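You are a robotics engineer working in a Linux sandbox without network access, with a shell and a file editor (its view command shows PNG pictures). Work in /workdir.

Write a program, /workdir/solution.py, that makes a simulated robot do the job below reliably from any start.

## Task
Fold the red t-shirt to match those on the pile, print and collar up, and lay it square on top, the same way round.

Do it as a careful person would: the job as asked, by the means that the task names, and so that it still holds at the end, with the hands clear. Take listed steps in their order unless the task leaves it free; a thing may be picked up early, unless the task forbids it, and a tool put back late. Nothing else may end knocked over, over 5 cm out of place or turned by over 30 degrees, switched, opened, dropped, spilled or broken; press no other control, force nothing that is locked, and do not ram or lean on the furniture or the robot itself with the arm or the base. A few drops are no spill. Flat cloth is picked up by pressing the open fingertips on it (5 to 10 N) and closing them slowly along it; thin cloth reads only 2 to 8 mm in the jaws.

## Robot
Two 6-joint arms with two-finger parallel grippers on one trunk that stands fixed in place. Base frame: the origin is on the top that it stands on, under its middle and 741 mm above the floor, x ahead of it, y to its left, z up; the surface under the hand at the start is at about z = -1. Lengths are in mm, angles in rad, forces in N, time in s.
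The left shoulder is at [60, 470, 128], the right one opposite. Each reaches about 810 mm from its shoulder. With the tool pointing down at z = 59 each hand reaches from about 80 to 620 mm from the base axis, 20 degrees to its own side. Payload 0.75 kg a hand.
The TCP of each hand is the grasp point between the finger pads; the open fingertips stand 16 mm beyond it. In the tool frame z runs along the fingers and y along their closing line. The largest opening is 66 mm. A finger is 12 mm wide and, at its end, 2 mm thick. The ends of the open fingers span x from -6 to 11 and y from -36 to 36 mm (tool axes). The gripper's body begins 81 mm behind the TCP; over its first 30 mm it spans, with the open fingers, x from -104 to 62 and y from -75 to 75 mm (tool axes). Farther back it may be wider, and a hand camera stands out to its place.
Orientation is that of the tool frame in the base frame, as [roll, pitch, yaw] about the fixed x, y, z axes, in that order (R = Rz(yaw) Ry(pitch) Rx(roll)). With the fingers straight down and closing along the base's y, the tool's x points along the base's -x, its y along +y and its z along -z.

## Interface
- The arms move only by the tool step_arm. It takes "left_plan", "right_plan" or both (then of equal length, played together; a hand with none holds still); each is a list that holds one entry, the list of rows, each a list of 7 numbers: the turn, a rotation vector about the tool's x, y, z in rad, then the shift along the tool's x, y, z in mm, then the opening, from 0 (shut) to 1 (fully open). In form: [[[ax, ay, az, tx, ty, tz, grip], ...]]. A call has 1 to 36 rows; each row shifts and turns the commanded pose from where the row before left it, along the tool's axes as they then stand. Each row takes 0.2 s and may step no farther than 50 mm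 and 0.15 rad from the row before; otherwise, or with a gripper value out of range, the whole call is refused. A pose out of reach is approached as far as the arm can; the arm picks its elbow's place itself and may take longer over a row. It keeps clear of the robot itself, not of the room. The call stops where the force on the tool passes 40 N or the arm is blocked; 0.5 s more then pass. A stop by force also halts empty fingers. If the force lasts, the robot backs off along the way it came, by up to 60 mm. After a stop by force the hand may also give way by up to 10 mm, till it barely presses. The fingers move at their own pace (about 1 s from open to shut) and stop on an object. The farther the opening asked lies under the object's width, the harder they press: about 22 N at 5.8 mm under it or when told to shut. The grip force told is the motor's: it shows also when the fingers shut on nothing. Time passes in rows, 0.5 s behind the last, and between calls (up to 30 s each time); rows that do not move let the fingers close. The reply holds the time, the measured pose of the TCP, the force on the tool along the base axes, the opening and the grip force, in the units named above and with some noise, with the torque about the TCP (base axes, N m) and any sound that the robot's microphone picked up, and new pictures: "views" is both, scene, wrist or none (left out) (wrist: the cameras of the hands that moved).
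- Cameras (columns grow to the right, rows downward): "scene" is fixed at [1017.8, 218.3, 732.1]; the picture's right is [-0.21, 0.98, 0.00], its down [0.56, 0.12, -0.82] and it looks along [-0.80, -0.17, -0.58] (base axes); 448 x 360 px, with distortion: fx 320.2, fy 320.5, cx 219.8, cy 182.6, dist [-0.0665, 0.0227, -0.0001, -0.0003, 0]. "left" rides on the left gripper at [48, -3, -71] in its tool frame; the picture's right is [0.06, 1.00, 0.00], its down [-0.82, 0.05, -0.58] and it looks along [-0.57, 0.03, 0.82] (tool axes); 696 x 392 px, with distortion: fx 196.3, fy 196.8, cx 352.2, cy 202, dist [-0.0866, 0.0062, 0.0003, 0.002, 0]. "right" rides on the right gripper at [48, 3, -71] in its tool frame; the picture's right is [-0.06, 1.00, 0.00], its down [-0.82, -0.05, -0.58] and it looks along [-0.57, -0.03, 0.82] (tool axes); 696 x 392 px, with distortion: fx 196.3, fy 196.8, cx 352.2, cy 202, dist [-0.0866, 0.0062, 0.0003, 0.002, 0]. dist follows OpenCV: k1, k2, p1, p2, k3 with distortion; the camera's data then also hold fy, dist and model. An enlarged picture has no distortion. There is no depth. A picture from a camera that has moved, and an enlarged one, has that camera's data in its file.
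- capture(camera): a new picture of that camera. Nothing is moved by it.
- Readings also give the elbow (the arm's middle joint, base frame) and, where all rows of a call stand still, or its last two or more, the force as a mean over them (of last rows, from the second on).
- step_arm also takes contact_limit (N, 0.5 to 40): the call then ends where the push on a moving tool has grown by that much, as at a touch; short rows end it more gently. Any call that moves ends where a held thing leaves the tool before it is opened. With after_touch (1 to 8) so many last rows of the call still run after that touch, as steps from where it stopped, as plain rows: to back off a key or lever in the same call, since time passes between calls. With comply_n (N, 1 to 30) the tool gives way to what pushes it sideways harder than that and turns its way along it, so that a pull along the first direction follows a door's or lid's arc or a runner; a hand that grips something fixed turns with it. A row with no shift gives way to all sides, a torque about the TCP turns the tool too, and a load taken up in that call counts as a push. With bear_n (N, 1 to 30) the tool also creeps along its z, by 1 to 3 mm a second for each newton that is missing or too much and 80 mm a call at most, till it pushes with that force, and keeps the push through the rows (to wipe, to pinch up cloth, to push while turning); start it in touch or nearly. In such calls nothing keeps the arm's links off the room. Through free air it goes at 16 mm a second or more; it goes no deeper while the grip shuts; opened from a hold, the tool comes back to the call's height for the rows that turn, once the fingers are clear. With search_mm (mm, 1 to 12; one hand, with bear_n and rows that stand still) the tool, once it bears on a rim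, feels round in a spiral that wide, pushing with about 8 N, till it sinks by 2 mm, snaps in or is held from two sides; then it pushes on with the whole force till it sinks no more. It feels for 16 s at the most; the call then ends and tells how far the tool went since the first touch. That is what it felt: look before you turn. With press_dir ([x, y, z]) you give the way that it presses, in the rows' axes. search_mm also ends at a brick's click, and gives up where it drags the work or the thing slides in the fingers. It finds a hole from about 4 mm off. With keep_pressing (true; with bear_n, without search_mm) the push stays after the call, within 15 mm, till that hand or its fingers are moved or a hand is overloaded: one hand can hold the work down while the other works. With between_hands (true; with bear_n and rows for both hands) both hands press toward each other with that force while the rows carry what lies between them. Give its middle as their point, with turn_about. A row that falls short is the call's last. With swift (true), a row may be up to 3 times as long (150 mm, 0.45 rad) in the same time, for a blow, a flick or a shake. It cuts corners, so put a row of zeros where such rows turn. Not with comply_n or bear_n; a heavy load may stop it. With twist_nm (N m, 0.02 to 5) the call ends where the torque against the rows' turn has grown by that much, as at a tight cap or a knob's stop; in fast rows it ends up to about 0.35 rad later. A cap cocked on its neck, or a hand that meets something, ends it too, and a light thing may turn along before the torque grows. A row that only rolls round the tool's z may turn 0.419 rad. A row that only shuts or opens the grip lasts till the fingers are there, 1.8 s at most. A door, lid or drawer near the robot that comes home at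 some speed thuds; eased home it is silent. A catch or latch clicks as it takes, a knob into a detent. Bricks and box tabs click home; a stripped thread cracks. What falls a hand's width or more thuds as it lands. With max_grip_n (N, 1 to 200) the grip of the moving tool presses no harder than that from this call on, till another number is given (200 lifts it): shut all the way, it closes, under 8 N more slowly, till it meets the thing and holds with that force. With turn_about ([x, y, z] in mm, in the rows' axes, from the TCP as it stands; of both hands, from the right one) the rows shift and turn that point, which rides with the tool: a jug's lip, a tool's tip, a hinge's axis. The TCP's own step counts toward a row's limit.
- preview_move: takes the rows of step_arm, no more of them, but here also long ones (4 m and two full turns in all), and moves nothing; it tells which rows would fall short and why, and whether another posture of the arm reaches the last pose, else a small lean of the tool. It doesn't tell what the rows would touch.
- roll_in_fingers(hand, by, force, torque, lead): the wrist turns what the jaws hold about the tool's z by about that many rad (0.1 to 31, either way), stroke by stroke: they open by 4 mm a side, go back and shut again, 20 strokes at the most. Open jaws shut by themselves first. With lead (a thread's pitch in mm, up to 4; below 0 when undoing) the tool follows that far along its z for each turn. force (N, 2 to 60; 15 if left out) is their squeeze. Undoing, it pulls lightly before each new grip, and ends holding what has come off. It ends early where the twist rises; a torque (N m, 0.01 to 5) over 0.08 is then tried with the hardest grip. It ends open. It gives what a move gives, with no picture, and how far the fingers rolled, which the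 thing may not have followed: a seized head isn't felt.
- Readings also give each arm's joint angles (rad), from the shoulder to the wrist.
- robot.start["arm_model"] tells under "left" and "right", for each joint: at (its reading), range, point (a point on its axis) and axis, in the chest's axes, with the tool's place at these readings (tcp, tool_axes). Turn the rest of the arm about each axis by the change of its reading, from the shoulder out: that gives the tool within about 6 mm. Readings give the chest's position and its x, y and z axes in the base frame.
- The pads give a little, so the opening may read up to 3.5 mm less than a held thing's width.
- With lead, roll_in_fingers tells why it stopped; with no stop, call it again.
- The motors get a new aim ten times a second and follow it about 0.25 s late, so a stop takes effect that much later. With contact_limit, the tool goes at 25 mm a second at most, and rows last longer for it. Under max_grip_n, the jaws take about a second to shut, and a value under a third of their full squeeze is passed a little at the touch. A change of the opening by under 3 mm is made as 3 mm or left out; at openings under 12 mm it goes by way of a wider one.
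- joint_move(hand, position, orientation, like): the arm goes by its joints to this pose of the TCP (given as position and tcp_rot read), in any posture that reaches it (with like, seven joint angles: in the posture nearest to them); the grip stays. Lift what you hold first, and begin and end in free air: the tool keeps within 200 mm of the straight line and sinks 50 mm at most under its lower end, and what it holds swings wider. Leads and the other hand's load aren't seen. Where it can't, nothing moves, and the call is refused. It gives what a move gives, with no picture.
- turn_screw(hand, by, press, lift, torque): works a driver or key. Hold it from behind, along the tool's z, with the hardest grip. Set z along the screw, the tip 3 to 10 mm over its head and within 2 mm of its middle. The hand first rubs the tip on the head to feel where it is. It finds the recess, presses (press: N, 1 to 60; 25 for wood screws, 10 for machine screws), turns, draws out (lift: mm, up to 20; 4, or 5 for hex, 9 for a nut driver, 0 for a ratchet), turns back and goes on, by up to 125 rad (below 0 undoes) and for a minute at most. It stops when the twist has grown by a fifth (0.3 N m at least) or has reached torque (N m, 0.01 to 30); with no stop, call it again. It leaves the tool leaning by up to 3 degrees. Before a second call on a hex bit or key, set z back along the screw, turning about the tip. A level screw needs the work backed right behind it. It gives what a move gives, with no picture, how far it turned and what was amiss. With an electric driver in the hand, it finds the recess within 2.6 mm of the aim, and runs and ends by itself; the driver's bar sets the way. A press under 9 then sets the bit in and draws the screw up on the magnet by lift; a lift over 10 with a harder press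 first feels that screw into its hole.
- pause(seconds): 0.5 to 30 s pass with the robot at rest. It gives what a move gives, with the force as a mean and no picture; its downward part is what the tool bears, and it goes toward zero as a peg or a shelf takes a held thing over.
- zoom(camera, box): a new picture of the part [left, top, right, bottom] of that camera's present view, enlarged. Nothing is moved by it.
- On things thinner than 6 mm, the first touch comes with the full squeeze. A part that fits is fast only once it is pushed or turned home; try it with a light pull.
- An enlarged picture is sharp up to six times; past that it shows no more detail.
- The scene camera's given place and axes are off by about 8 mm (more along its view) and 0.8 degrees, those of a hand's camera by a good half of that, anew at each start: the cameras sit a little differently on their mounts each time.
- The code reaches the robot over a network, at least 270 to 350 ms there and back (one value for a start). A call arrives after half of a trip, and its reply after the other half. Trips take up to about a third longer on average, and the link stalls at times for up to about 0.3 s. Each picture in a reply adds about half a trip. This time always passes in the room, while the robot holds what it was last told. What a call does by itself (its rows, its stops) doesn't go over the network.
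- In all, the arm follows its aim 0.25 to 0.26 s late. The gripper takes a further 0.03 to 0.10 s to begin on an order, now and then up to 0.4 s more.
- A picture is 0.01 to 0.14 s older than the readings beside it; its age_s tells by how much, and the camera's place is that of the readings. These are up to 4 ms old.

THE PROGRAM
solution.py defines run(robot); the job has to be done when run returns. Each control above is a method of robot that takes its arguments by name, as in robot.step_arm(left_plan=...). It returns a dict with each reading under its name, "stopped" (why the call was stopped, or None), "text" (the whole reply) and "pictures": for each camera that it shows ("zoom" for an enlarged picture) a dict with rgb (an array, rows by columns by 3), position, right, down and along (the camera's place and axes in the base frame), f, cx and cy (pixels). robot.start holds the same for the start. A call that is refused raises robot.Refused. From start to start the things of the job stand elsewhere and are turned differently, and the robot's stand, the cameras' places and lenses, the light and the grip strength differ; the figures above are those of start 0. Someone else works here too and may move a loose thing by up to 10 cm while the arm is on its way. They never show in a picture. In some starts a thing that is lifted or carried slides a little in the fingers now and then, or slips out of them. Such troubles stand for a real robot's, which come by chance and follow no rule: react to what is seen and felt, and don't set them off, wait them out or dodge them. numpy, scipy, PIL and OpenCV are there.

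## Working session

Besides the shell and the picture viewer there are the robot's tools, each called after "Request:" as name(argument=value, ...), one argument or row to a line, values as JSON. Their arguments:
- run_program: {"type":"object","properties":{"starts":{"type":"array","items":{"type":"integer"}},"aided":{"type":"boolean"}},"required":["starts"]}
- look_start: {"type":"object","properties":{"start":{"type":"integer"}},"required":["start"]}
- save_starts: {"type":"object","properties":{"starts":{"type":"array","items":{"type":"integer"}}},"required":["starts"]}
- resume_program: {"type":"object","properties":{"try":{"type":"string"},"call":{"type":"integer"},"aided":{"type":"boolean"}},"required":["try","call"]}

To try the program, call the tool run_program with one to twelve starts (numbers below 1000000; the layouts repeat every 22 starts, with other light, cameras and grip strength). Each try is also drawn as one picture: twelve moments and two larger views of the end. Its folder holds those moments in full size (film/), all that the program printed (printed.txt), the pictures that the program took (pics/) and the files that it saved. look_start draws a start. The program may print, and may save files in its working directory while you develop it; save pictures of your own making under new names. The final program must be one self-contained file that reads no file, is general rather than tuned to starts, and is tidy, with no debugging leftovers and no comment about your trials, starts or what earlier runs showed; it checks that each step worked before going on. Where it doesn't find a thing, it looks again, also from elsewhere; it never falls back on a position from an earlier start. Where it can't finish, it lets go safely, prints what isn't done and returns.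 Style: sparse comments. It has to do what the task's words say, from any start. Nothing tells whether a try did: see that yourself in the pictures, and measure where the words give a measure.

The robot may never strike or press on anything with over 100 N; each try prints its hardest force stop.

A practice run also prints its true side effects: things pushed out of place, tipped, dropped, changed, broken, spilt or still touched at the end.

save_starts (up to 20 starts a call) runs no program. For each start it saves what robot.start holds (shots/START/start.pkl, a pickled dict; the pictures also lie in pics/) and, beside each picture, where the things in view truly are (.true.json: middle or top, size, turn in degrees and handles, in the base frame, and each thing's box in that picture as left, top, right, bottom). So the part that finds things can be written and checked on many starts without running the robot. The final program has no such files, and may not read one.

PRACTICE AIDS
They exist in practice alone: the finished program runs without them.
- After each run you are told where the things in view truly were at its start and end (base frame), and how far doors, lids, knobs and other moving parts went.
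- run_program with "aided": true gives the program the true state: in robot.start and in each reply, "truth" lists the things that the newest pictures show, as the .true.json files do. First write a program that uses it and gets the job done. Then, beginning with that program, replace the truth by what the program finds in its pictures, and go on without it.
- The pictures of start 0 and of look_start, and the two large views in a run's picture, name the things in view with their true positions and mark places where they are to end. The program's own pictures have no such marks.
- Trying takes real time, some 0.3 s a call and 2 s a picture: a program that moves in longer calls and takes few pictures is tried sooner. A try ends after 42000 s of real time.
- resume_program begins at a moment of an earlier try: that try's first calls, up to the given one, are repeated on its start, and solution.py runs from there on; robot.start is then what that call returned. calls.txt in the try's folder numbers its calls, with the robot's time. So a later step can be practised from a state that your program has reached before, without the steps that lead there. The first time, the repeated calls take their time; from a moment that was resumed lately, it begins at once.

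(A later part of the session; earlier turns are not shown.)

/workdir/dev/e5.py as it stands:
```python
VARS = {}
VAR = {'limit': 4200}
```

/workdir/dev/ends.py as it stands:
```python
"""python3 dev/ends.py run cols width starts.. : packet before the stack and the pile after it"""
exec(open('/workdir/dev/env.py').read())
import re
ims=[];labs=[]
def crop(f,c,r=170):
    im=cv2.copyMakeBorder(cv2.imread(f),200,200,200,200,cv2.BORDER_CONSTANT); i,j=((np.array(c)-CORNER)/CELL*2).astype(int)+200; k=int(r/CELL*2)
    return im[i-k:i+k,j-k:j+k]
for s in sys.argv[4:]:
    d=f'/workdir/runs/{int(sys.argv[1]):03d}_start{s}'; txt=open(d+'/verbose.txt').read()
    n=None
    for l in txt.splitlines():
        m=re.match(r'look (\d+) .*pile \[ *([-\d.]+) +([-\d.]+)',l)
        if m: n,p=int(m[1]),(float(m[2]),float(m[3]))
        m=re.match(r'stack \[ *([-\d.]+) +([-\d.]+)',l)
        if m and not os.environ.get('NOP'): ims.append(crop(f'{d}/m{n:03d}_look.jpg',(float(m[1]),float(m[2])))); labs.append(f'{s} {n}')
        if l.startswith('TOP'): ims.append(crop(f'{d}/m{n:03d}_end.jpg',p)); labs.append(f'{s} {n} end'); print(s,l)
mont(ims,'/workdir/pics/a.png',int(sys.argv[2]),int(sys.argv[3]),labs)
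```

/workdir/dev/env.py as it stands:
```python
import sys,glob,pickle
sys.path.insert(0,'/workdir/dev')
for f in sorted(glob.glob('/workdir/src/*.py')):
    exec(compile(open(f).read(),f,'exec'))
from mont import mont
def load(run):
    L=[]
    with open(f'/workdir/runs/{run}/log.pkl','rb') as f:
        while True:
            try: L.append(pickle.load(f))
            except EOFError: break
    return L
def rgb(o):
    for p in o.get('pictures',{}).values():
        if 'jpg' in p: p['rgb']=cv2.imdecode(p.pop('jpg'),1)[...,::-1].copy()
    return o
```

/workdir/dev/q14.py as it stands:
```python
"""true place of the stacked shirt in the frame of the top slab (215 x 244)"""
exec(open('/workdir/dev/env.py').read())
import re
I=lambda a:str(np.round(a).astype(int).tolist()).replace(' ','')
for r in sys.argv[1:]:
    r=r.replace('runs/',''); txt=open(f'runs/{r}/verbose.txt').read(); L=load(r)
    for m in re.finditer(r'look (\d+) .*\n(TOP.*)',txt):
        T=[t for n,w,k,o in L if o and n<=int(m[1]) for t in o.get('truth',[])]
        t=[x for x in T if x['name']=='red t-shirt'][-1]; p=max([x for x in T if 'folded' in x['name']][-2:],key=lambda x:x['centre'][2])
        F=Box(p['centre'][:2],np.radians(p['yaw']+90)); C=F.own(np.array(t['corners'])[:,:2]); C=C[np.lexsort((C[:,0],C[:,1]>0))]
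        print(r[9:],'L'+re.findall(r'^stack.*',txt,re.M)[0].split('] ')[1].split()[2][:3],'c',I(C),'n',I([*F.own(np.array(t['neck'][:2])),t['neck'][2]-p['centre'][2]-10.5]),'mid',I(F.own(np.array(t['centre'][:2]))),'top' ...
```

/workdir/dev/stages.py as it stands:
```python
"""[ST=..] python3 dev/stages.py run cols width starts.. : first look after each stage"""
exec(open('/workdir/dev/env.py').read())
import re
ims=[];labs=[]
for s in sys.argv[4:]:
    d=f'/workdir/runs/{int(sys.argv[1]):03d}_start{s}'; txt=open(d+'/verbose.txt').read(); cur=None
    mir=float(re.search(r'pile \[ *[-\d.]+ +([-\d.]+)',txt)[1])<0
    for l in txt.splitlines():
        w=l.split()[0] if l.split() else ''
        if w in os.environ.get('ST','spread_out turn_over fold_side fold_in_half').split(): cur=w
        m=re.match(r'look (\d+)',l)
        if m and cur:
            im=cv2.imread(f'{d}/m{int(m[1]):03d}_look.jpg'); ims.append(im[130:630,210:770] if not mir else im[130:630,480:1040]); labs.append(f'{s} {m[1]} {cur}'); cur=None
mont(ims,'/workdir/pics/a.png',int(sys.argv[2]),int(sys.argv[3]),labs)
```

```bash
cd /workdir && sh dev/all6.sh 2>&1 | tail -30 && printf "VARS = {}\nVAR = {'limit': 5400}\n" > dev/e5.py && python3 dev/build.py dev/e5.py && rm -rf /tmp/src_031 && cp -r src /tmp/src_031 && cat src/z_dbg.py | sed -n 1,139p | cut -c1-160 | head -80
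```

```text
##### 110 [289. 250.] ([202, -60], -25, 3) ([142, -82], -10, 390, 9) ([225, -405], 98, 47, 55) 275 622 shake spread turnUP turnDOWN again side unstrip half unpack stack off [289. 250.] 169 1 0 258.9 11
##### 111 [ 267. -225.] ([202, 38], 25, 1) ([135, 68], 10, 390, 8) ([225, 405], -98, 46, 55) 295 602 push SHAKE-FAILS spread turnUP turnDOWN again side unstrip half unpack stack off push [ 288. -280.] 16 12 12 253.1 13
##### 113 [394. 347.] ([202, -8], -25, 0) ([142, -45], -15, 390, 8) ([225, -405], 98, 40, 55) 295 602 shake spread turnUP turnDOWN again side unstrip half unpack push stack off push [391. 230.] -205 7 1 287.7 14
##### 114 [318. 112.] ([158, -68], -10, 7) ([142, -52], -15, 330, 5) ([225, -405], 98, 47, 55) 295 602 push shake spread turnUP turnDOWN again side unstrip half unpack stack off push [304. 262.] 180 19 1 281.8 13
##### 116 [192. 261.] ([172, -90], 0, 11) ([142, -75], -15, 330, 5) ([225, -405], 98, 47, 55) 295 602 shake spread turnUP turnDOWN again side unstrip half unpack stack off [192. 261.] -153 38 0 259.7 15
##### 117 [355. 222.] ([195, -45], -25, 2) ([135, -68], -10, 390, 8) ([225, -405], 98, 44, 55) 295 602 push shake spread turnUP turnDOWN again side unstrip half unpack push stack off push push [347. 236.] -188 6 4 299.9 16
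##### 119 [ 212. -262.] ([240, 45], 25, 2) ([135, 68], 10, 390, 8) ([225, 405], -98, 47, 55) 295 602 shake spread turnUP turnDOWN again side unstrip half unpack stack OFF-FAILS [ 212. -262.] -15 15 0 233.7 11
##### 121 [322. 454.] ([202, -8], -25, 0) ([142, -45], -15, 390, 8) ([225, -405], 98, 47, 55) 295 602 shake spread turnUP turnDOWN again side unstrip half unpack push stack off push [310. 244.] 174 0 2 287.4 14
##### 122 [352. 446.] ([202, -8], -25, 0) ([142, -45], -15, 390, 8) ([240, -412], 102, 51, 55) 305 601 shake spread turnUP turnDOWN again side unstrip half unpack push stack off push [298. 259.] 170 1 2 286.3 15
##### 123 [ 199. -198.] ([202, 68], 25, 3) ([142, 82], 10, 390, 9) ([225, 405], -98, 44, 55) 280 617 push shake spread turnUP turnDOWN again side unstrip half unpack stack off push [ 307. -247.] 2 0 2 281.6 14
##### 128 [295. 276.] ([188, -75], -20, 4) ([135, -75], -10, 390, 9) ([225, -405], 98, 47, 55) 295 602 shake spread turnUP turnDOWN again side unstrip half unpack push stack off push [309. 233.] -177 0 10 281.5 14
##### 129 [276. 197.] ([158, -75], -10, 7) ([142, -68], -15, 330, 5) ([225, -405], 98, 46, 55) 285 612 push shake spread turnUP turnDOWN again side unstrip half unpack stack off push [274. 257.] -169 13 1 277.8 13
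##### 14 [225. 198.] ([142, -75], -5, 10) ([128, -52], -10, 330, 7) ([232, -412], 102, 52, 55) 305 599 push shake spread turnUP turnDOWN again side unstrip half unpack push stack off push [291. 267.] 160 2 6 294.9 15
##### 16 [351. 289.] ([188, -38], -20, 2) ([135, -68], -10, 390, 8) ([225, -405], 98, 47, 55) 295 602 shake spread turnUP turnDOWN again side unstrip half unpack push stack off push [327. 250.] 160 0 1 281.7 13
##### 5 [261. 221.] ([158, -75], -15, 8) ([150, -82], -15, 330, 5) ([225, -405], 98, 47, 55) 280 617 push shake spread turnUP turnDOWN again side unstrip half unpack stack off push [303. 237.] -180 0 1 280.4 13
##### 61 [334. 327.] ([172, -15], -15, 3) ([135, -68], -10, 360, 7) ([225, -405], 98, 48, 55) 295 602 shake spread turnUP turnDOWN again side unstrip half unpack push stack off push [309. 257.] 167 2 1 280.6 14
1761 lines


# ======================= development only
import os, pickle, time, traceback, inspect
VAR = globals().get("VAR", {})
_log, _t0, _n, _vf = [], time.time(), [0], [None]
np.set_printoptions(suppress=True, linewidth=200)


def dbg(*a):
    if _vf[0] is None:
        print(*a)
    else:
        print(*a, file=_vf[0], flush=True)


def dbg_move(arms, hands, n):
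    o = arms.reply
    known = ("t:", "left_", "right_", "chest", "left joints allow", "right joints allow")
    who = [f.function for f in inspect.stack(0)[2:6] if f.function not in ("move", "travel", "run")][:2]
    dbg(f"[{_n[0]}] {'<'.join(who)} t={o['t']} real={time.time() - _t0:.0f} rows={n}", 
        *[l[:110] for l in o["text"].split("\n") if not l.startswith(known)],
        *[f"| {h[0]} {arms.state[h][:3].round().astype(int)} e{(arms.measured(h) - arms.state[h])[:3].round().astype(int)} F{np.round(o[h + '_force']).astype(in


def dbg_why(arms, stops, start):
    for i, stop in enumerate(stops):
        for row in arms.path([stop], start=start):
            if not arms.fits(row):
                bad = [h + (" ik" if inverse(h, row[h]) is None else " hit") for h in HANDS if arm_balls(h, row[h], arms.obstacles) is None]
                return f"stop {i} {bad or 'each other'} " + str({h: row[h].round(1).tolist()[:6] for h in HANDS})
        start = row
    return "hover"


def truth(name="red t-shirt"):
    for n, what, kw, o in _log[::-1]:
        for x in o.get("truth", []):
            if x["name"] == name:
                return x


def mosaic(views, height):
    acc, ws = np.zeros(GRID.shape[:2] + (3,)), np.zeros(GRID.shape[:2])
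    for v in views:
        rgb, clear, one, steep = v.from_above(height, v.data["rgb"], v.clear, np.ones_like(v.grey))
        w = ((clear > .99) + 1e-4 * (one > .99)) * np.clip(steep, 0, 1) ** 14
        acc += rgb * w[..., None]; ws += w
    return (acc / (ws[..., None] + 1e-30)).astype(np.uint8)[..., ::-1].copy()


def dbg_map(name, views, height, masks=(), lines=(), points=()):
    im = cv2.resize(mosaic(views, height), None, fx=2, fy=2, interpolation=cv2.INTER_CUBIC)
    px = lambda p: np.round(((np.asarray(p)[..., :2] - CORNER) / CELL * 2 + .5)[..., ::-1]).astype(np.int32)
    for m, col in zip(masks, [(0, 255, 0), (255, 128, 0), (255, 255, 255)]):
        cs = cv2.findContours(m.astype(np.uint8), cv2.RETR_LIST, cv2.CHAIN_APPROX_NONE)[0]
        cv2.polylines(im, [c * 2 for c in cs], True, col, 1)
    for l in lines:
        if isinstance(l, Box):
            l = l.place(np.array([[0, 1], [1, 1], [1, -1], [-1, -1], [-1, 1], [0, 1], [0, .7]]) * [l.width / 2, l.length / 2])
        cv2.polylines(im, [px(l)], True, (255, 255, 0), 1)
    for p in points:
        cv2.circle(im, tuple(map(int, px(p))), 4, (0, 255, 255), 1)
    for x in range(-100, 750, 100):
        for y in range(-700, 750, 100):
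            cv2.drawMarker(im, tuple(map(int, px([x, y]))), (0, 0, 0) if x and y else (255, 0, 0), cv2.MARKER_CROSS, 5, 1)
    if _vf[0] is not None:
        cv2.imwrite(f"m{_n[0]:03d}_{name}.jpg", im)
    return im


class _Spy:
    def __init__(self, robot):
        self.robot, self.start = robot, robot.start
        self.keep("start", {}, robot.start)

    def keep(self, what, kw, o):
        o = dict(o)
        o["pictures"] = {c: {**{k: v for k, v in p.items() if k != "rgb"}, "jpg": cv2.imencode(".png", p["rgb"][..., ::-1])[1]} for c, p in o.get("pictures", {}
        _log.append((_n[0], what, kw, o))
```

Request:
run_program(
  starts=[1307,1329,1113,1157,1101,1985,1989,1993,1995,1982,1996,2000],
  aided=true,
)

```text
start 1307: the program ran to its end; ended at 355 s after 92 calls; force stops 0; side effects: none; picture: runs/031_start1307/film.png
truly, at the start (base frame, mm): red t-shirt middle [117.0, 153.0, 26.0], its own corners (two of the hem, then the upper outer ends) [[39.0, 171.0, -2.0], [107.0, 124.0, 1.0], [108.0, 67.0, -3.0], [59.0, 241.0, -3.0]], the middle of its top edge [217.0, 132.0, 5.0], 18% lying open; folded red t-shirt middle [219.0, -259.0, 27.0], turned -104.0 degrees; folded red t-shirt middle [229.0, -260.0, 6.0], turned -106.0 degrees
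truly, at the end (base frame, mm): red t-shirt middle [207.0, -263.0, 50.0], its own corners (two of the hem, then the upper outer ends) [[278.0, -245.0, 50.0], [259.0, -349.0, 45.0], [210.0, -269.0, 51.0], [303.0, -287.0, 39.0]], the middle of its top edge [338.0, -303.0, 30.0], 32% lying open; folded red t-shirt middle [219.0, -259.0, 27.0], turned -104.0 degrees; folded red t-shirt middle [229.0, -260.0, 6.0], turned -106.0 degrees
shake spread spread turn side in_half stack 354.8
The shirt lies folded on the pile.
real 5628 s

start 1329: the program ran to its end; ended at 347 s after 91 calls; force stops 0; side effects: none; picture: runs/031_start1329/film.png
truly, at the start (base frame, mm): red t-shirt middle [117.0, 153.0, 24.0], its own corners (two of the hem, then the upper outer ends) [[39.0, 171.0, -4.0], [107.0, 124.0, -1.0], [108.0, 67.0, -5.0], [59.0, 241.0, -5.0]], the middle of its top edge [217.0, 132.0, 3.0], 18% lying open; folded red t-shirt middle [219.0, -259.0, 25.0], turned -104.0 degrees; folded red t-shirt middle [229.0, -260.0, 4.0], turned -106.0 degrees
truly, at the end (base frame, mm): red t-shirt middle [205.0, -269.0, 51.0], its own corners (two of the hem, then the upper outer ends) [[289.0, -255.0, 37.0], [265.0, -345.0, 49.0], [224.0, -264.0, 48.0], [268.0, -313.0, 59.0]], the middle of its top edge [330.0, -299.0, 37.0], 28% lying open; folded red t-shirt middle [219.0, -259.0, 25.0], turned -104.0 degrees; folded red t-shirt middle [229.0, -260.0, 4.0], turned -106.0 degrees
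shake spread turn turn side in_half stack 346.9
The shirt lies folded on the pile.
real 5723 s

start 1113: the program ran to its end; ended at 469 s after 120 calls; force stops 1, the hardest at 40 N; side effects: none; picture: runs/031_start1113/film.png
truly, at the start (base frame, mm): red t-shirt middle [181.0, 182.0, 21.0], its own corners (two of the hem, then the upper outer ends) [[107.0, 213.0, -7.0], [166.0, 155.0, -4.0], [158.0, 99.0, -8.0], [138.0, 278.0, -8.0]], the middle of its top edge [276.0, 145.0, 0.0], 18% lying open; folded red t-shirt middle [209.0, -202.0, 22.0], turned -125.0 degrees; folded red t-shirt middle [220.0, -199.0, 1.0], turned -127.0 degrees
truly, at the end (base frame, mm): red t-shirt middle [192.0, -236.0, 48.0], its own corners (two of the hem, then the upper outer ends) [[285.0, -239.0, 34.0], [209.0, -344.0, 34.0], [197.0, -243.0, 40.0], [226.0, -266.0, 54.0]], the middle of its top edge [299.0, -290.0, 34.0], 28% lying open; folded red t-shirt middle [208.0, -238.0, 22.0], turned -118.0 degrees; folded red t-shirt middle [214.0, -232.0, 1.0], turned -121.0 degrees
shove shake spread spread turn side in_half stack shove shove 468.2
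The shirt lies folded on the pile.
real 5843 s

start 1157: the program ran to its end; ended at 539 s after 137 calls; force stops 0; side effects: none; picture: runs/031_start1157/film.png
truly, at the start (base frame, mm): red t-shirt middle [127.0, 137.0, 25.0], its own corners (two of the hem, then the upper outer ends) [[53.0, 168.0, -3.0], [112.0, 110.0, 0.0], [104.0, 54.0, -3.0], [84.0, 233.0, -3.0]], the middle of its top edge [222.0, 99.0, 5.0], 18% lying open; folded red t-shirt middle [155.0, -247.0, 27.0], turned -125.0 degrees; folded red t-shirt middle [165.0, -245.0, 6.0], turned -127.0 degrees
truly, at the end (base frame, mm): red t-shirt middle [135.0, -217.0, 51.0], its own corners (two of the hem, then the upper outer ends) [[202.0, -206.0, 40.0], [176.0, -308.0, 41.0], [144.0, -254.0, 48.0], [175.0, -234.0, 46.0]], the middle of its top edge [255.0, -272.0, 40.0], 29% lying open; folded red t-shirt middle [155.0, -213.0, 27.0], turned -109.0 degrees; folded red t-shirt middle [160.0, -217.0, 6.0], turned -113.0 degrees
shove shake spread spread turn side in_half shove stack shove shove shove 538.3
Not done: the pile is not back in its place.
real 6183 s

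start 1101: the program ran to its end; ended at 453 s after 119 calls; force stops 0; side effects: none; picture: runs/031_start1101/film.png
truly, at the start (base frame, mm): red t-shirt middle [130.0, 227.0, 22.0], its own corners (two of the hem, then the upper outer ends) [[54.0, 256.0, -7.0], [116.0, 200.0, -4.0], [109.0, 143.0, -7.0], [84.0, 322.0, -7.0]], the middle of its top edge [226.0, 193.0, 1.0], 18% lying open; folded red t-shirt middle [271.0, -225.0, 23.0], turned -78.0 degrees; folded red t-shirt middle [283.0, -214.0, 2.0], turned -81.0 degrees
truly, at the end (base frame, mm): red t-shirt middle [276.0, -234.0, 46.0], its own corners (two of the hem, then the upper outer ends) [[343.0, -170.0, 39.0], [361.0, -325.0, 22.0], [270.0, -291.0, 38.0], [298.0, -202.0, 50.0]], the middle of its top edge [407.0, -205.0, 28.0], 30% lying open; folded red t-shirt middle [281.0, -230.0, 23.0], turned -70.0 degrees; folded red t-shirt middle [293.0, -225.0, 2.0], turned -74.0 degrees
shove draw_in shake spread spread turn side in_half stack shove 452.9
The shirt lies folded on the pile.
real 5778 s

start 1985: the program ran to its end; ended at 396 s after 101 calls; force stops 0; side effects: none; picture: runs/031_start1985/film.png
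truly, at the start (base frame, mm): red t-shirt middle [278.0, -218.0, 27.0], its own corners (two of the hem, then the upper outer ends) [[357.0, -202.0, -1.0], [275.0, -187.0, 2.0], [251.0, -136.0, -2.0], [367.0, -274.0, -2.0]], the middle of its top edge [178.0, -240.0, 6.0], 18% lying open; folded red t-shirt middle [262.0, 222.0, 28.0], turned 97.0 degrees; folded red t-shirt middle [250.0, 214.0, 7.0], turned 95.0 degrees
truly, at the end (base frame, mm): red t-shirt middle [264.0, 227.0, 54.0], its own corners (two of the hem, then the upper outer ends) [[174.0, 177.0, 46.0], [187.0, 270.0, 50.0], [236.0, 202.0, 65.0], [269.0, 177.0, 53.0]], the middle of its top edge [156.0, 197.0, 40.0], 27% lying open; folded red t-shirt middle [265.0, 234.0, 28.0], turned 96.0 degrees; folded red t-shirt middle [255.0, 228.0, 7.0], turned 93.0 degrees
shove shake spread turn side in_half stack shove 395.5
The shirt lies folded on the pile.
real 5513 s

start 1989: the program ran to its end; ended at 389 s after 101 calls; force stops 2, the hardest at 49 N; side effects: none; picture: runs/031_start1989/film.png
truly, at the start (base frame, mm): red t-shirt middle [117.0, 153.0, 24.0], its own corners (two of the hem, then the upper outer ends) [[39.0, 171.0, -5.0], [107.0, 124.0, -2.0], [108.0, 67.0, -5.0], [59.0, 241.0, -5.0]], the middle of its top edge [217.0, 132.0, 3.0], 18% lying open; folded red t-shirt middle [219.0, -259.0, 25.0], turned -104.0 degrees; folded red t-shirt middle [229.0, -260.0, 4.0], turned -106.0 degrees
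truly, at the end (base frame, mm): red t-shirt middle [320.0, 72.0, 4.0], its own corners (two of the hem, then the upper outer ends) [[304.0, 348.0, -5.0], [192.0, 32.0, 7.0], [280.0, -66.0, 17.0], [547.0, 75.0, -5.0]], the middle of its top edge [330.0, -80.0, 2.0], 57% lying open; folded red t-shirt middle [219.0, -259.0, 25.0], turned -104.0 degrees; folded red t-shirt middle [229.0, -260.0, 4.0], turned -106.0 degrees
Setback: a move ended early: refused: row 5 steps farther than a row can; nothing moved.
shake spread spread shake spread spread draw_in shake! 388.4
Not done: the shirt does not lie folded on the pile.
real 5585 s

start 1993: the program ran to its end; ended at 436 s after 110 calls; force stops 0; side effects: none; picture: runs/031_start1993/film.png
truly, at the start (base frame, mm): red t-shirt middle [181.0, 182.0, 21.0], its own corners (two of the hem, then the upper outer ends) [[107.0, 213.0, -8.0], [166.0, 155.0, -5.0], [158.0, 99.0, -8.0], [138.0, 278.0, -8.0]], the middle of its top edge [276.0, 145.0, 0.0], 18% lying open; folded red t-shirt middle [209.0, -202.0, 22.0], turned -125.0 degrees; folded red t-shirt middle [220.0, -199.0, 1.0], turned -127.0 degrees
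truly, at the end (base frame, mm): red t-shirt middle [172.0, -216.0, 45.0], its own corners (two of the hem, then the upper outer ends) [[248.0, -226.0, 40.0], [204.0, -316.0, 39.0], [187.0, -208.0, 37.0], [237.0, -261.0, 42.0]], the middle of its top edge [295.0, -263.0, 34.0], 30% lying open; folded red t-shirt middle [186.0, -217.0, 22.0], turned -114.0 degrees; folded red t-shirt middle [191.0, -213.0, 1.0], turned -118.0 degrees
shove shake spread spread turn side in_half stack shove 435.0
The shirt lies folded on the pile.
real 5861 s

start 1995: the program ran to its end; ended at 414 s after 109 calls; force stops 0; side effects: none; picture: runs/031_start1995/film.png
truly, at the start (base frame, mm): red t-shirt middle [323.0, -111.0, 24.0], its own corners (two of the hem, then the upper outer ends) [[402.0, -128.0, -5.0], [333.0, -82.0, -2.0], [332.0, -25.0, -5.0], [383.0, -198.0, -5.0]], the middle of its top edge [223.0, -91.0, 3.0], 18% lying open
truly, at the end (base frame, mm): red t-shirt middle [371.0, 475.0, 48.0], its own corners (two of the hem, then the upper outer ends) [[286.0, 424.0, 42.0], [307.0, 519.0, 44.0], [376.0, 478.0, 40.0], [296.0, 480.0, 38.0]], the middle of its top edge [241.0, 477.0, 31.0], 31% lying open; folded red t-shirt middle [366.0, 471.0, 25.0], turned 84.0 degrees; folded red t-shirt middle [358.0, 477.0, 4.0], turned 82.0 degrees
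shake spread turn side in_half shove shove stack shove 413.6
The shirt lies folded on the pile.
real 5554 s

start 1982: the program ran to its end; ended at 386 s after 101 calls; force stops 0; side effects: none; picture: runs/031_start1982/film.png
truly, at the start (base frame, mm): red t-shirt middle [293.0, -14.0, 24.0], its own corners (two of the hem, then the upper outer ends) [[359.0, -60.0, -4.0], [313.0, 10.0, -1.0], [334.0, 63.0, -5.0], [314.0, -116.0, -5.0]], the middle of its top edge [208.0, 44.0, 3.0], 18% lying open; folded red t-shirt middle [367.0, 448.0, 25.0], turned 106.0 degrees; folded red t-shirt middle [358.0, 437.0, 4.0], turned 103.0 degrees
truly, at the end (base frame, mm): red t-shirt middle [389.0, 435.0, 47.0], its own corners (two of the hem, then the upper outer ends) [[333.0, 380.0, 46.0], [340.0, 495.0, 46.0], [285.0, 443.0, 39.0], [378.0, 366.0, 48.0]], the middle of its top edge [260.0, 404.0, 26.0], 33% lying open; folded red t-shirt middle [383.0, 434.0, 25.0], turned 100.0 degrees; folded red t-shirt middle [369.0, 433.0, 4.0], turned 98.0 degrees
shake spread turn side in_half shove stack shove 385.6
The shirt lies folded on the pile.
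real 5449 s

start 1996: the program ran to its end; ended at 390 s after 104 calls; force stops 0; side effects: none; picture: runs/031_start1996/film.png
truly, at the start (base frame, mm): red t-shirt middle [402.0, -169.0, 26.0], its own corners (two of the hem, then the upper outer ends) [[480.0, -190.0, -2.0], [413.0, -141.0, 1.0], [414.0, -84.0, -3.0], [458.0, -259.0, -3.0]], the middle of its top edge [303.0, -145.0, 5.0], 17% lying open; folded red t-shirt middle [349.0, 290.0, 27.0], turned 67.0 degrees; folded red t-shirt middle [339.0, 287.0, 6.0], turned 64.0 degrees
truly, at the end (base frame, mm): red t-shirt middle [350.0, 281.0, 53.0], its own corners (two of the hem, then the upper outer ends) [[243.0, 277.0, 45.0], [302.0, 355.0, 61.0], [316.0, 287.0, 51.0], [335.0, 256.0, 55.0]], the middle of its top edge [236.0, 294.0, 52.0], 27% lying open; folded red t-shirt middle [353.0, 292.0, 27.0], turned 63.0 degrees; folded red t-shirt middle [345.0, 291.0, 6.0], turned 61.0 degrees
shake spread turn side in_half shove stack shove 389.6
The shirt lies folded on the pile.
real 5576 s

start 2000: the program ran to its end; ended at 403 s after 104 calls; force stops 0; side effects: none; picture: runs/031_start2000/film.png
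truly, at the start (base frame, mm): red t-shirt middle [294.0, -167.0, 29.0], its own corners (two of the hem, then the upper outer ends) [[375.0, -166.0, 1.0], [298.0, -136.0, 4.0], [283.0, -81.0, 0.0], [371.0, -239.0, 0.0]], the middle of its top edge [192.0, -170.0, 8.0], 18% lying open; folded red t-shirt middle [272.0, 302.0, 30.0], turned 82.0 degrees; folded red t-shirt middle [262.0, 306.0, 9.0], turned 80.0 degrees
truly, at the end (base frame, mm): red t-shirt middle [292.0, 296.0, 53.0], its own corners (two of the hem, then the upper outer ends) [[210.0, 265.0, 45.0], [246.0, 369.0, 57.0], [221.0, 290.0, 51.0], [274.0, 250.0, 49.0]], the middle of its top edge [168.0, 336.0, 36.0], 30% lying open; folded red t-shirt middle [287.0, 295.0, 30.0], turned 76.0 degrees; folded red t-shirt middle [279.0, 303.0, 9.0], turned 74.0 degrees
shake spread turn side in_half shove stack shove 402.7
The shirt lies folded on the pile.
real 5920 s
```

```bash
cd /workdir && python3 dev/ends.py 031 4 420 1307 1329 1113 1157 1101 1985 1993 1995 1982 1996 2000 && python3 dev/q14.py runs/031_* 2>&1 | cut -c1-220
```

```text
1307 TOP [ 6. -7.] 233 237 3.0 62.0 [ 1. 35.] [12. 28. 11.  2.]
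1329 TOP [ 8. -5.] 216 225 2.0 64.0 [-3. 23.] [-3. 22.  6. -1.]
1113 TOP [  5. -14.] 207 214 -1.0 68.0 [-10.  21.] [ -1.   8.   9. -17.]
1157 TOP [ -0. -15.] 207 223 4.0 70.0 [ 1. 30.] [ 4.  5. 12.  5.]
1101 TOP [2. 1.] 212 226 -2.0 66.0 [-13.  34.] [1. 8. 3. 6.]
1985 TOP [-3.  4.] 212 207 1.0 70.0 [-7. 41.] [  8.   2. -11.   5.]
1993 TOP [-0. -8.] 211 239 4.0 62.0 [-5. 25.] [18.  3. 14.  5.]
1995 TOP [ 1. -5.] 232 226 3.0 62.0 [10. 39.] [19. 17.  7. 12.]
1982 TOP [ -8. -12.] 232 230 -4.0 62.0 [-7. 48.] [20.  9. 20.  2.]
1996 TOP [-10.  -2.] 209 214 4.0 68.0 [-7. 36.] [12. -4. -2. -1.]
2000 TOP [ 1. -2.] 212 234 -1.0 64.0 [10. 43.] [ 1. 12.  6.  7.]
1101 L235 c [[-111,-102],[100,-122],[-96,131],[110,98]] n [19,127,-4] mid [2,-6] top 42 TOP [2 1 ] 212 226 -2 0 66 0 [-13 34 ] [1 8 3 6 ]
1113 L231 c [[-101,-108],[103,-119],[-98,103],[108,91]] n [3,104,2] mid [6,-15] top 44 TOP [ 5 -14 ] 207 214 -1 0 68 0 [-10 21 ] [ -1 8 9 -17 ]
1157 L237 c [[-95,-118],[103,-130],[-107,97],[97,121]] n [20,114,2] mid [9,-18] top 44 TOP [ -0 -15 ] 207 223 4 0 70 0 [ 1 30 ] [ 4 5 12 5 ]
1307 L249 c [[-102,-119],[105,-125],[-111,107],[111,115]] n [14,126,-8] mid [7,-11] top 46 TOP [ 6 -7 ] 233 237 3 0 62 0 [ 1 35 ] [12 28 11 2 ]
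1329 L231 c [[-98,-110],[105,-121],[-92,107],[116,98]] n [12,117,2] mid [13,-11] top 40 TOP [ 8 -5 ] 216 225 2 0 64 0 [-3 23 ] [-3 22 6 -1 ]
1982 L252 c [[-97,-111],[105,-134],[-115,123],[118,102]] n [-10,126,-8] mid [-1,-7] top 50 TOP [ -8 -12 ] 232 230 -4 0 62 0 [-7 48 ] [20 9 20 2 ]
1985 L219 c [[-104,-92],[96,-105],[-107,122],[98,98]] n [-26,113,2] mid [-7,2] top 42 TOP [-3 4 ] 212 207 1 0 70 0 [-7 41 ] [ 8 2 -11 5 ]
1993 L249 c [[-99,-122],[103,-125],[-114,101],[91,116]] n [-3,118,2] mid [5,-15] top 40 TOP [-0 -8 ] 211 239 4 0 62 0 [-5 25 ] [18 3 14 5 ]
1995 L250 c [[-107,-101],[115,-113],[-127,105],[100,116]] n [-5,125,-4] mid [4,-3] top 38 TOP [ 1 -5 ] 232 226 3 0 62 0 [10 39 ] [19 17 7 12 ]
1996 L220 c [[-105,-109],[97,-100],[-120,85],[78,114]] n [-51,105,16] mid [-11,-2] top 40 TOP [-10 -2 ] 209 214 4 0 68 0 [-7 36 ] [12 -4 -2 -1 ]
2000 L243 c [[-99,-115],[100,-122],[-94,117],[104,117]] n [10,126,-4] mid [3,-5] top 40 TOP [ 1 -2 ] 212 234 -1 0 64 0 [10 43 ] [ 1 12 6 7 ]
```

View /workdir/pics/a.png

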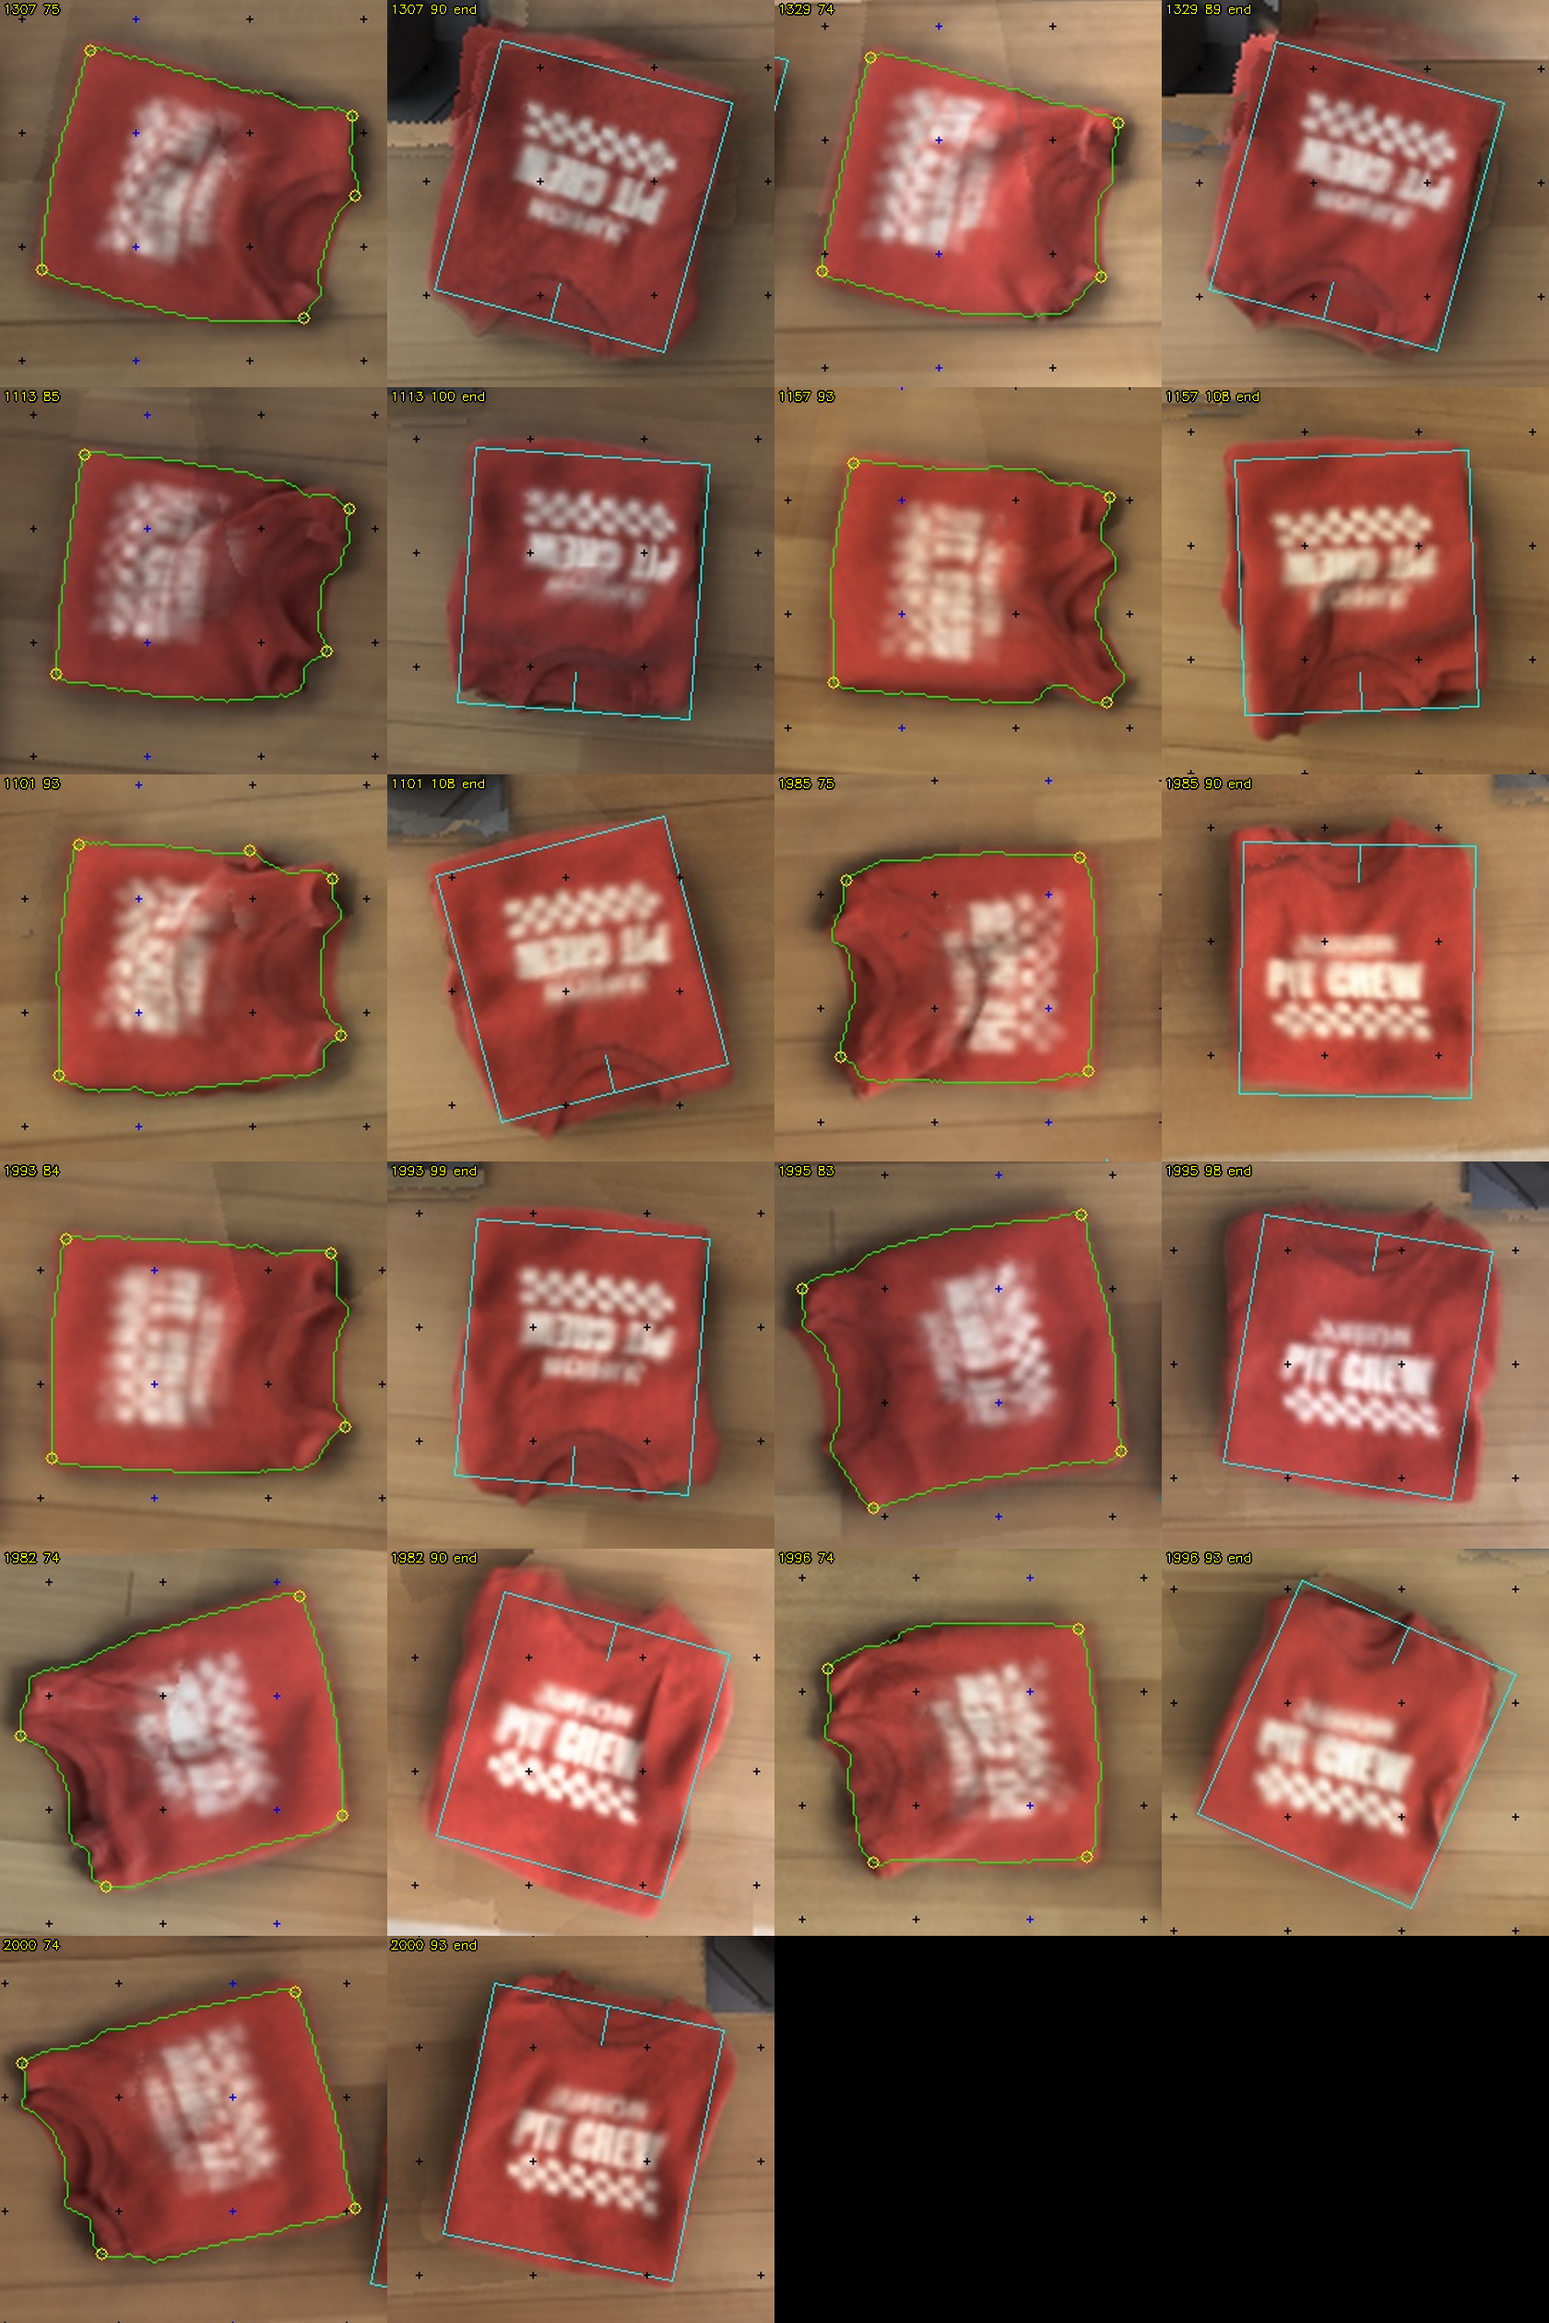

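```bash
cd /workdir && python3 dev/stages.py 031 4 420 1989 && grep -v "^\[[0-9]*\] tour\|^\[[0-9]*\] resync" runs/031_start1989/verbose.txt | cut -c1-260 | tail -70
```

```text
[39] close_on<pinch t=160.4 real=1876 rows=2 | l [472 290  14] e[ -4  -1 -14] F[ 0 -1 -4] w2.8 | r [544 -15  12] e[ -5   2 -14] F[0 2 1] w3.1
[40] carry<handle t=166.0 real=2057 rows=22 | l [544  12 471] e[-1 -3 -7] F[-2  2  0] w2.8 | r [ 296 -132  471] e[ 3  8 -6] F[4 6 8] w3.0
[41] carry<handle t=172.8 real=2291 rows=27 | l [364 324   3] e[-1 -2 -3] F[ 6 -3 -1] w2.8 | r [115 181   3] e[ 7 -2 -3] F[ 0 -9  6] w2.9
[42] let_go<handle t=176.5 real=2395 rows=11 | l [344 359 136] e[-3  0 -9] F[ 0  0 -4] w29.3 | r [ 94 196 134] e[  3  -1 -33] F[ 0  0 -3] w29.5
look 45 area 117550.0 pile [ 210. -262.] -13.0 206 226 34 [ -4. -57.]
box 0 [281. 117.] 287.0 342 310 ink 10962.5 far {'corner': [388.86, 343.96], 'angle': 5.01, 'whole': 0.0}
pairs [(590, [538.0, 80.0], [170.0, -100.0]), (493, [538.0, 80.0], [262.0, -60.0]), (464, [482.0, 130.0], [170.0, -100.0])]
shake_out [247.5  45. ] 25.0 2 383
plan 1.63 0 [] {'left': [524.31, 75.32, -9.03, -2.02, -0.34, -0.72, 0.72], 'right': [177.53, -88.2, -9.03, 1.0, 0.22, 0.34, 0.72]}
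[46] pinch<take t=196.1 real=2428 rows=29 | l [524  75 116] e[-1  0 -5] F[-11   6  -1] w48.0 | r [178 -88 116] e[ 1 -1  0] F[0 2 2] w47.2
[47] close_on<pinch t=198.3 real=2437 rows=4 | l [524  75   5] e[ 1  1 -5] F[-12   6   1] w48.0 | r [178 -88   5] e[2 0 2] F[0 1 3] w47.2
[48] close_on<pinch t=200.2 real=2480 rows=5 | l [524  74 -15] e[ 4 -1 13] F[ 0  2 14] w48.5 | r [176 -88 -13] e[ 6  6 12] F[ 0 -2 18] w46.9
[49] close_on<pinch t=202.8 real=2573 rows=2 | l [524  74  15] e[ -2   0 -17] F[13 -8 -2] w3.0 | r [176 -88  17] e[  0  -5 -12] F[ 1  1 -4] w5.0
[50] carry<shake_out t=207.5 real=2766 rows=19 | l [320 378 403] e[-3  1 -1] F[-4 -1 -7] w2.9 | r [320  42 219] e[  1   4 -20] F[ 9 13  4] w4.7
[51] shake_out<wrapped t=210.0 real=2889 rows=5 | l [320 396 413] e[ 1 -3 -3] F[ 4 -2  4] w2.9 | r [320  24 209] e[  1   4 -19] F[ 7 12  4] w4.7
[52] carry<shake_out t=217.5 real=3255 rows=33 | l [418 365   3] e[ 2 -1  1] F[ 3 -2  2] w2.8 | r [602 -30   3] e[-4  3 -3] F[-3 -1  2] w4.3
[53] let_go<shake_out t=220.5 real=3368 rows=8 | l [418 365 140] e[ -3   0 -10] F[ 1  0 -3] w29.8 | r [586 -43 142] e[  2   0 -26] F[ 0  0 -2] w29.3
look 56 area 141693.75 pile [ 212. -263.] -13.0 207 226 34 [ -3. -57.]
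spread_out [142.5  45. ] 15.0 390 8 286
plan 0.14 0 [] {'left': [156.59, 189.72, -9.03, -1.31, 0.06, 0.02, 0.62], 'right': [244.94, -80.1, -9.03, -1.31, 0.06, 0.02, 0.62]}
[57] pinch<take t=241.6 real=3408 rows=25 | l [157 190 116] e[2 1 0] F[ 1 -1  3] w41.0 | r [245 -80 116] e[ 1 -5 -5] F[-3 -6  0] w39.8
[58] close_on<pinch t=243.8 real=3417 rows=4 | l [157 190   6] e[2 1 1] F[ 0 -1  3] w41.0 | r [245 -80   6] e[1 1 0] F[0 0 2] w39.8
[59] close_on<pinch t=245.6 real=3478 rows=5 | l [155 189 -11] e[3 0 3] F[-1  5 18] w41.0 | r [244 -81 -12] e[2 1 6] F[-2 -5 17] w40.6
[60] close_on<pinch t=247.5 real=3563 rows=2 | l [155 189  19] e[ 1  5 -8] F[ 1  0 -3] w2.6 | r [244 -81  18] e[  0  -6 -15] F[-1  1 -4] w3.8
[61] carry<handle t=251.3 real=3724 rows=15 | l [105 183 471] e[-3 -4 -4] F[ 1 -2  7] w2.6 | r [180 -93 471] e[-1 10 -9] F[2 7 8] w3.8
[62] carry<handle t=258.1 real=4003 rows=27 | l [454 277   3] e[-4  1 -1] F[-6  1  1] w2.6 | r [528   0   3] e[-4  0 -4] F[-8 -6  2] w3.8
[63] let_go<handle t=261.6 real=4148 rows=11 | l [493 287 136] e[ -3   0 -16] F[ 0  0 -3] w30.2 | r [552  -4 135] e[  1  -1 -29] F[ 1  0 -3] w30.1
look 66 area 146087.5 pile [ 211. -262.] -14.0 208 226 34 [ -1. -57.]
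box 0 [330.  84.] 198.0 346 413 ink 0.0 far {'corner': [581.73, -14.95], 'angle': 3.48, 'width': 342.96, 'length': 427.8, 'whole': 0.0}
spread_out [420. -60.] 120.0 390 11 285
plan 1.84 0 [] {'left': [474.43, 279.6, -9.03, 1.91, -0.06, -0.02, 0.62], 'right': [551.08, -16.47, -9.03, 0.32, 0.46, 0.21, 0.62]}
[67] pinch<take t=280.4 real=4189 rows=18 | l [474 280 116] e[-4 -1 -3] F[-6  2 -2] w42.0 | r [551 -16 116] e[-2  0 -6] F[-10 -10  -3] w40.7
[68] close_on<pinch t=282.5 real=4191 rows=4 | l [474 280   6] e[ 0 -1  2] F[ 1 -1  3] w42.0 | r [551 -16   6] e[ 0  0 -1] F[2 1 3] w40.7
[69] close_on<pinch t=284.4 real=4233 rows=5 | l [474 280 -15] e[ 1 -1  7] F[-2 -1 13] w41.4 | r [551 -16 -16] e[ 2  1 12] F[-15 -12  14] w41.2
[70] close_on<pinch t=286.2 real=4309 rows=2 | l [474 280  15] e[ -8  -2 -14] F[ 1 -1 -4] w2.9 | r [551 -16  14] e[ -4   1 -16] F[-4 -2 -2] w2.8
[71] carry<handle t=291.4 real=4525 rows=22 | l [543  11 471] e[ -1  -4 -10] F[-7  7 -6] w2.4 | r [ 297 -131  471] e[ 4  9 -9] F[5 6 8] w2.6
[72] carry<handle t=298.2 real=4733 rows=27 | l [363 324   3] e[-1 -2 -5] F[ 4 -4  0] w2.4 | r [116 181   3] e[ 6 -7 -6] F[ -1 -11   5] w2.6
[73] let_go<handle t=301.5 real=4808 rows=10 | l [343 359 136] e[-4  2 -7] F[ 0 -1 -4] w29.8 | r [ 95 196 134] e[  2  -3 -36] F[ 1  0 -4] w30.1
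look 76 area 122562.5 pile [ 212. -263.] -13.0 206 223 34 [ -4. -58.]
box 0 [271. 115.] 283.0 343 326 ink 11487.5 far {'corner': [394.67, 329.74], 'angle': 4.94, 'whole': 0.0}
pairs [(575, [538.0, 55.0], [102.0, -48.0]), (566, [102.0, -48.0], [538.0, 55.0]), (537, [538.0, 55.0], [335.0, -68.0])]
shake_out [240.  45.] 25.0 2 420
no plan (5192, [('left', [524.0, 57.0], 53), ('right', [114.0, -40.0], 98)])
draw_in [102.5 -47.5] [ 320. -110.]
plan 0.76 0 [] {'right': [114.45, -40.21, -9.03, 0.29, 0.19, 0.06, 0.72]}
[77] pinch<take t=319.3 real=4837 rows=18 | l [260 480 290] e[-1 -2 -1] F[ 2 -1  4] w63.5 | r [114 -40 116] e[ 4 -5 -8] F[-1 -5  0] w47.2
[78] close_on<pinch t=321.5 real=4846 rows=4 | r [114 -40   5] e[ 2 -1 -2] F[0 1 2] w47.2
[79] close_on<pinch t=323.3 real=4882 rows=5 | r [113 -39 -12] e[3 4 8] F[-1 -4 19] w46.9
[80] close_on<pinch t=325.5 real=4940 rows=2 | r [113 -39  18] e[  2  -8 -19] F[ 0  0 -4] w4.3
[81] carry<handle t=328.1 real=5015 rows=9 | r [ 320 -110    1] e[ 0 -2 -1] F[-2 -2  1] w4.1
[82] let_go<handle t=335.7 real=5206 rows=8 | r [ 320 -110  138] e[ -2  -2 -16] F[ 0  1 -3] w30.1
look 85 area 98556.25 pile [ 211. -262.] -13.0 207 226 34 [ -3. -58.]
pairs [(308, [302.0, 340.0], [312.0, -125.0]), (260, [120.0, 85.0], [550.0, 80.0]), (260, [550.0, 80.0], [120.0, 85.0])]
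shake_out [247.5  45. ] 25.0 2 420
plan 0.36 0 [] {'left': [305.27, 326.28, -9.03, -1.37, 0.08, -0.39, 0.72], 'right': [314.55, -111.15, -9.03, 1.42, 0.06, 0.4, 0.72]}
[86] pinch<take t=354.0 real=5228 rows=25 | l [305 326 116] e[-1 -1  2] F[1 0 3] w48.5 | r [ 315 -111  116] e[ 0  0 -1] F[1 1 4] w47.8
[87] close_on<pinch t=356.2 real=5239 rows=4 | l [305 326   5] e[ 1 -1  3] F[2 0 3] w48.5 | r [ 315 -111    5] e[1 0 2] F[2 2 2] w47.8
[88] close_on<pinch t=358.5 real=5291 rows=5 stops so far: 1, the hardest at 45 N stopped in row 5 (left hand): the force on the tool passed its limit at 45 N (the readings are from after the  | l [305 327 -13] e[ 1 -2  7] F[5 0 3] w47.6 | r [ 314 -111  -14] e
[89] close_on<pinch t=359.8 real=5316 rows=2 stops so far: 1, the hardest at 45 N | l [305 327  17] e[-5  2 -3] F[ 0 -1 -4] w2.8 | r [ 314 -111   16] e[ -5  -3 -10] F[-1  0 -4] w6.7
REGRIP {'left': np.float64(0.0), 'right': np.float64(1.0)}
[90] pinch<take t=362.8 real=5386 rows=5 stops so far: 1, the hardest at 45 N | r [ 315 -111    5] e[-1  1  2] F[-1 -1  2] w47.2
[91] close_on<pinch t=364.2 real=5417 rows=3 stops so far: 1, the hardest at 45 N | r [ 314 -118    5] e[0 3 4] F[1 1 2] w47.2
[92] close_on<pinch t=366.1 real=5451 rows=5 stops so far: 1, the hardest at 45 N | r [ 313 -120  -16] e[ 1  4 13] F[-3 -8 22] w47.9
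[93] close_on<pinch t=367.3 real=5476 rows=2 stops so far: 2, the hardest at 49 N stopped in row 1 (right hand): the force on the tool passed its limit at 49 N (the readings are from after the | r [ 313 -120   14] e[-13   7 -17] F[-1  0  1] w3.7
[94] close_on<pinch t=369.4 real=5522 rows=6 stops so far: 2, the hardest at 49 N | r [ 313 -120   15] e[-2 -3 -8] F[ 0  0 -4] w3.7
SETBACK a move ended early: refused: row 5 steps farther than a row can; nothing moved
[96] let_go<put_down t=372.5 real=5569 rows=8 stops so far: 2, the hardest at 49 N | l [301 342 151] e[-5  0 -9] F[ 1  0 -3] w29.8 | r [ 311 -136  149] e[  0  -2 -11] F[ 1  1 -3] w29.8
look 99 area 99750.0 pile [ 211. -263.] -13.0 207 226 34 [ -3. -57.]
[100] attempt t=387.4 real=5583 rows=16 stops so far: 2, the hardest at 49 N | l [260 480 290] e[ 0 -2 -2] F[2 0 2] w65.8 | r [ 260 -480  290] e[-1 -1 -1] F[ 4 -1  4] w66.0
[101] dbg_end<<module> t=388.4 real=5585 rows=1 stops so far: 2, the hardest at 49 N | l [260 480 290] e[ 0 -2 -2] F[1 0 1] w65.8 | r [ 260 -480  290] e[-1 -1 -1] F[2 1 3] w66.0
```

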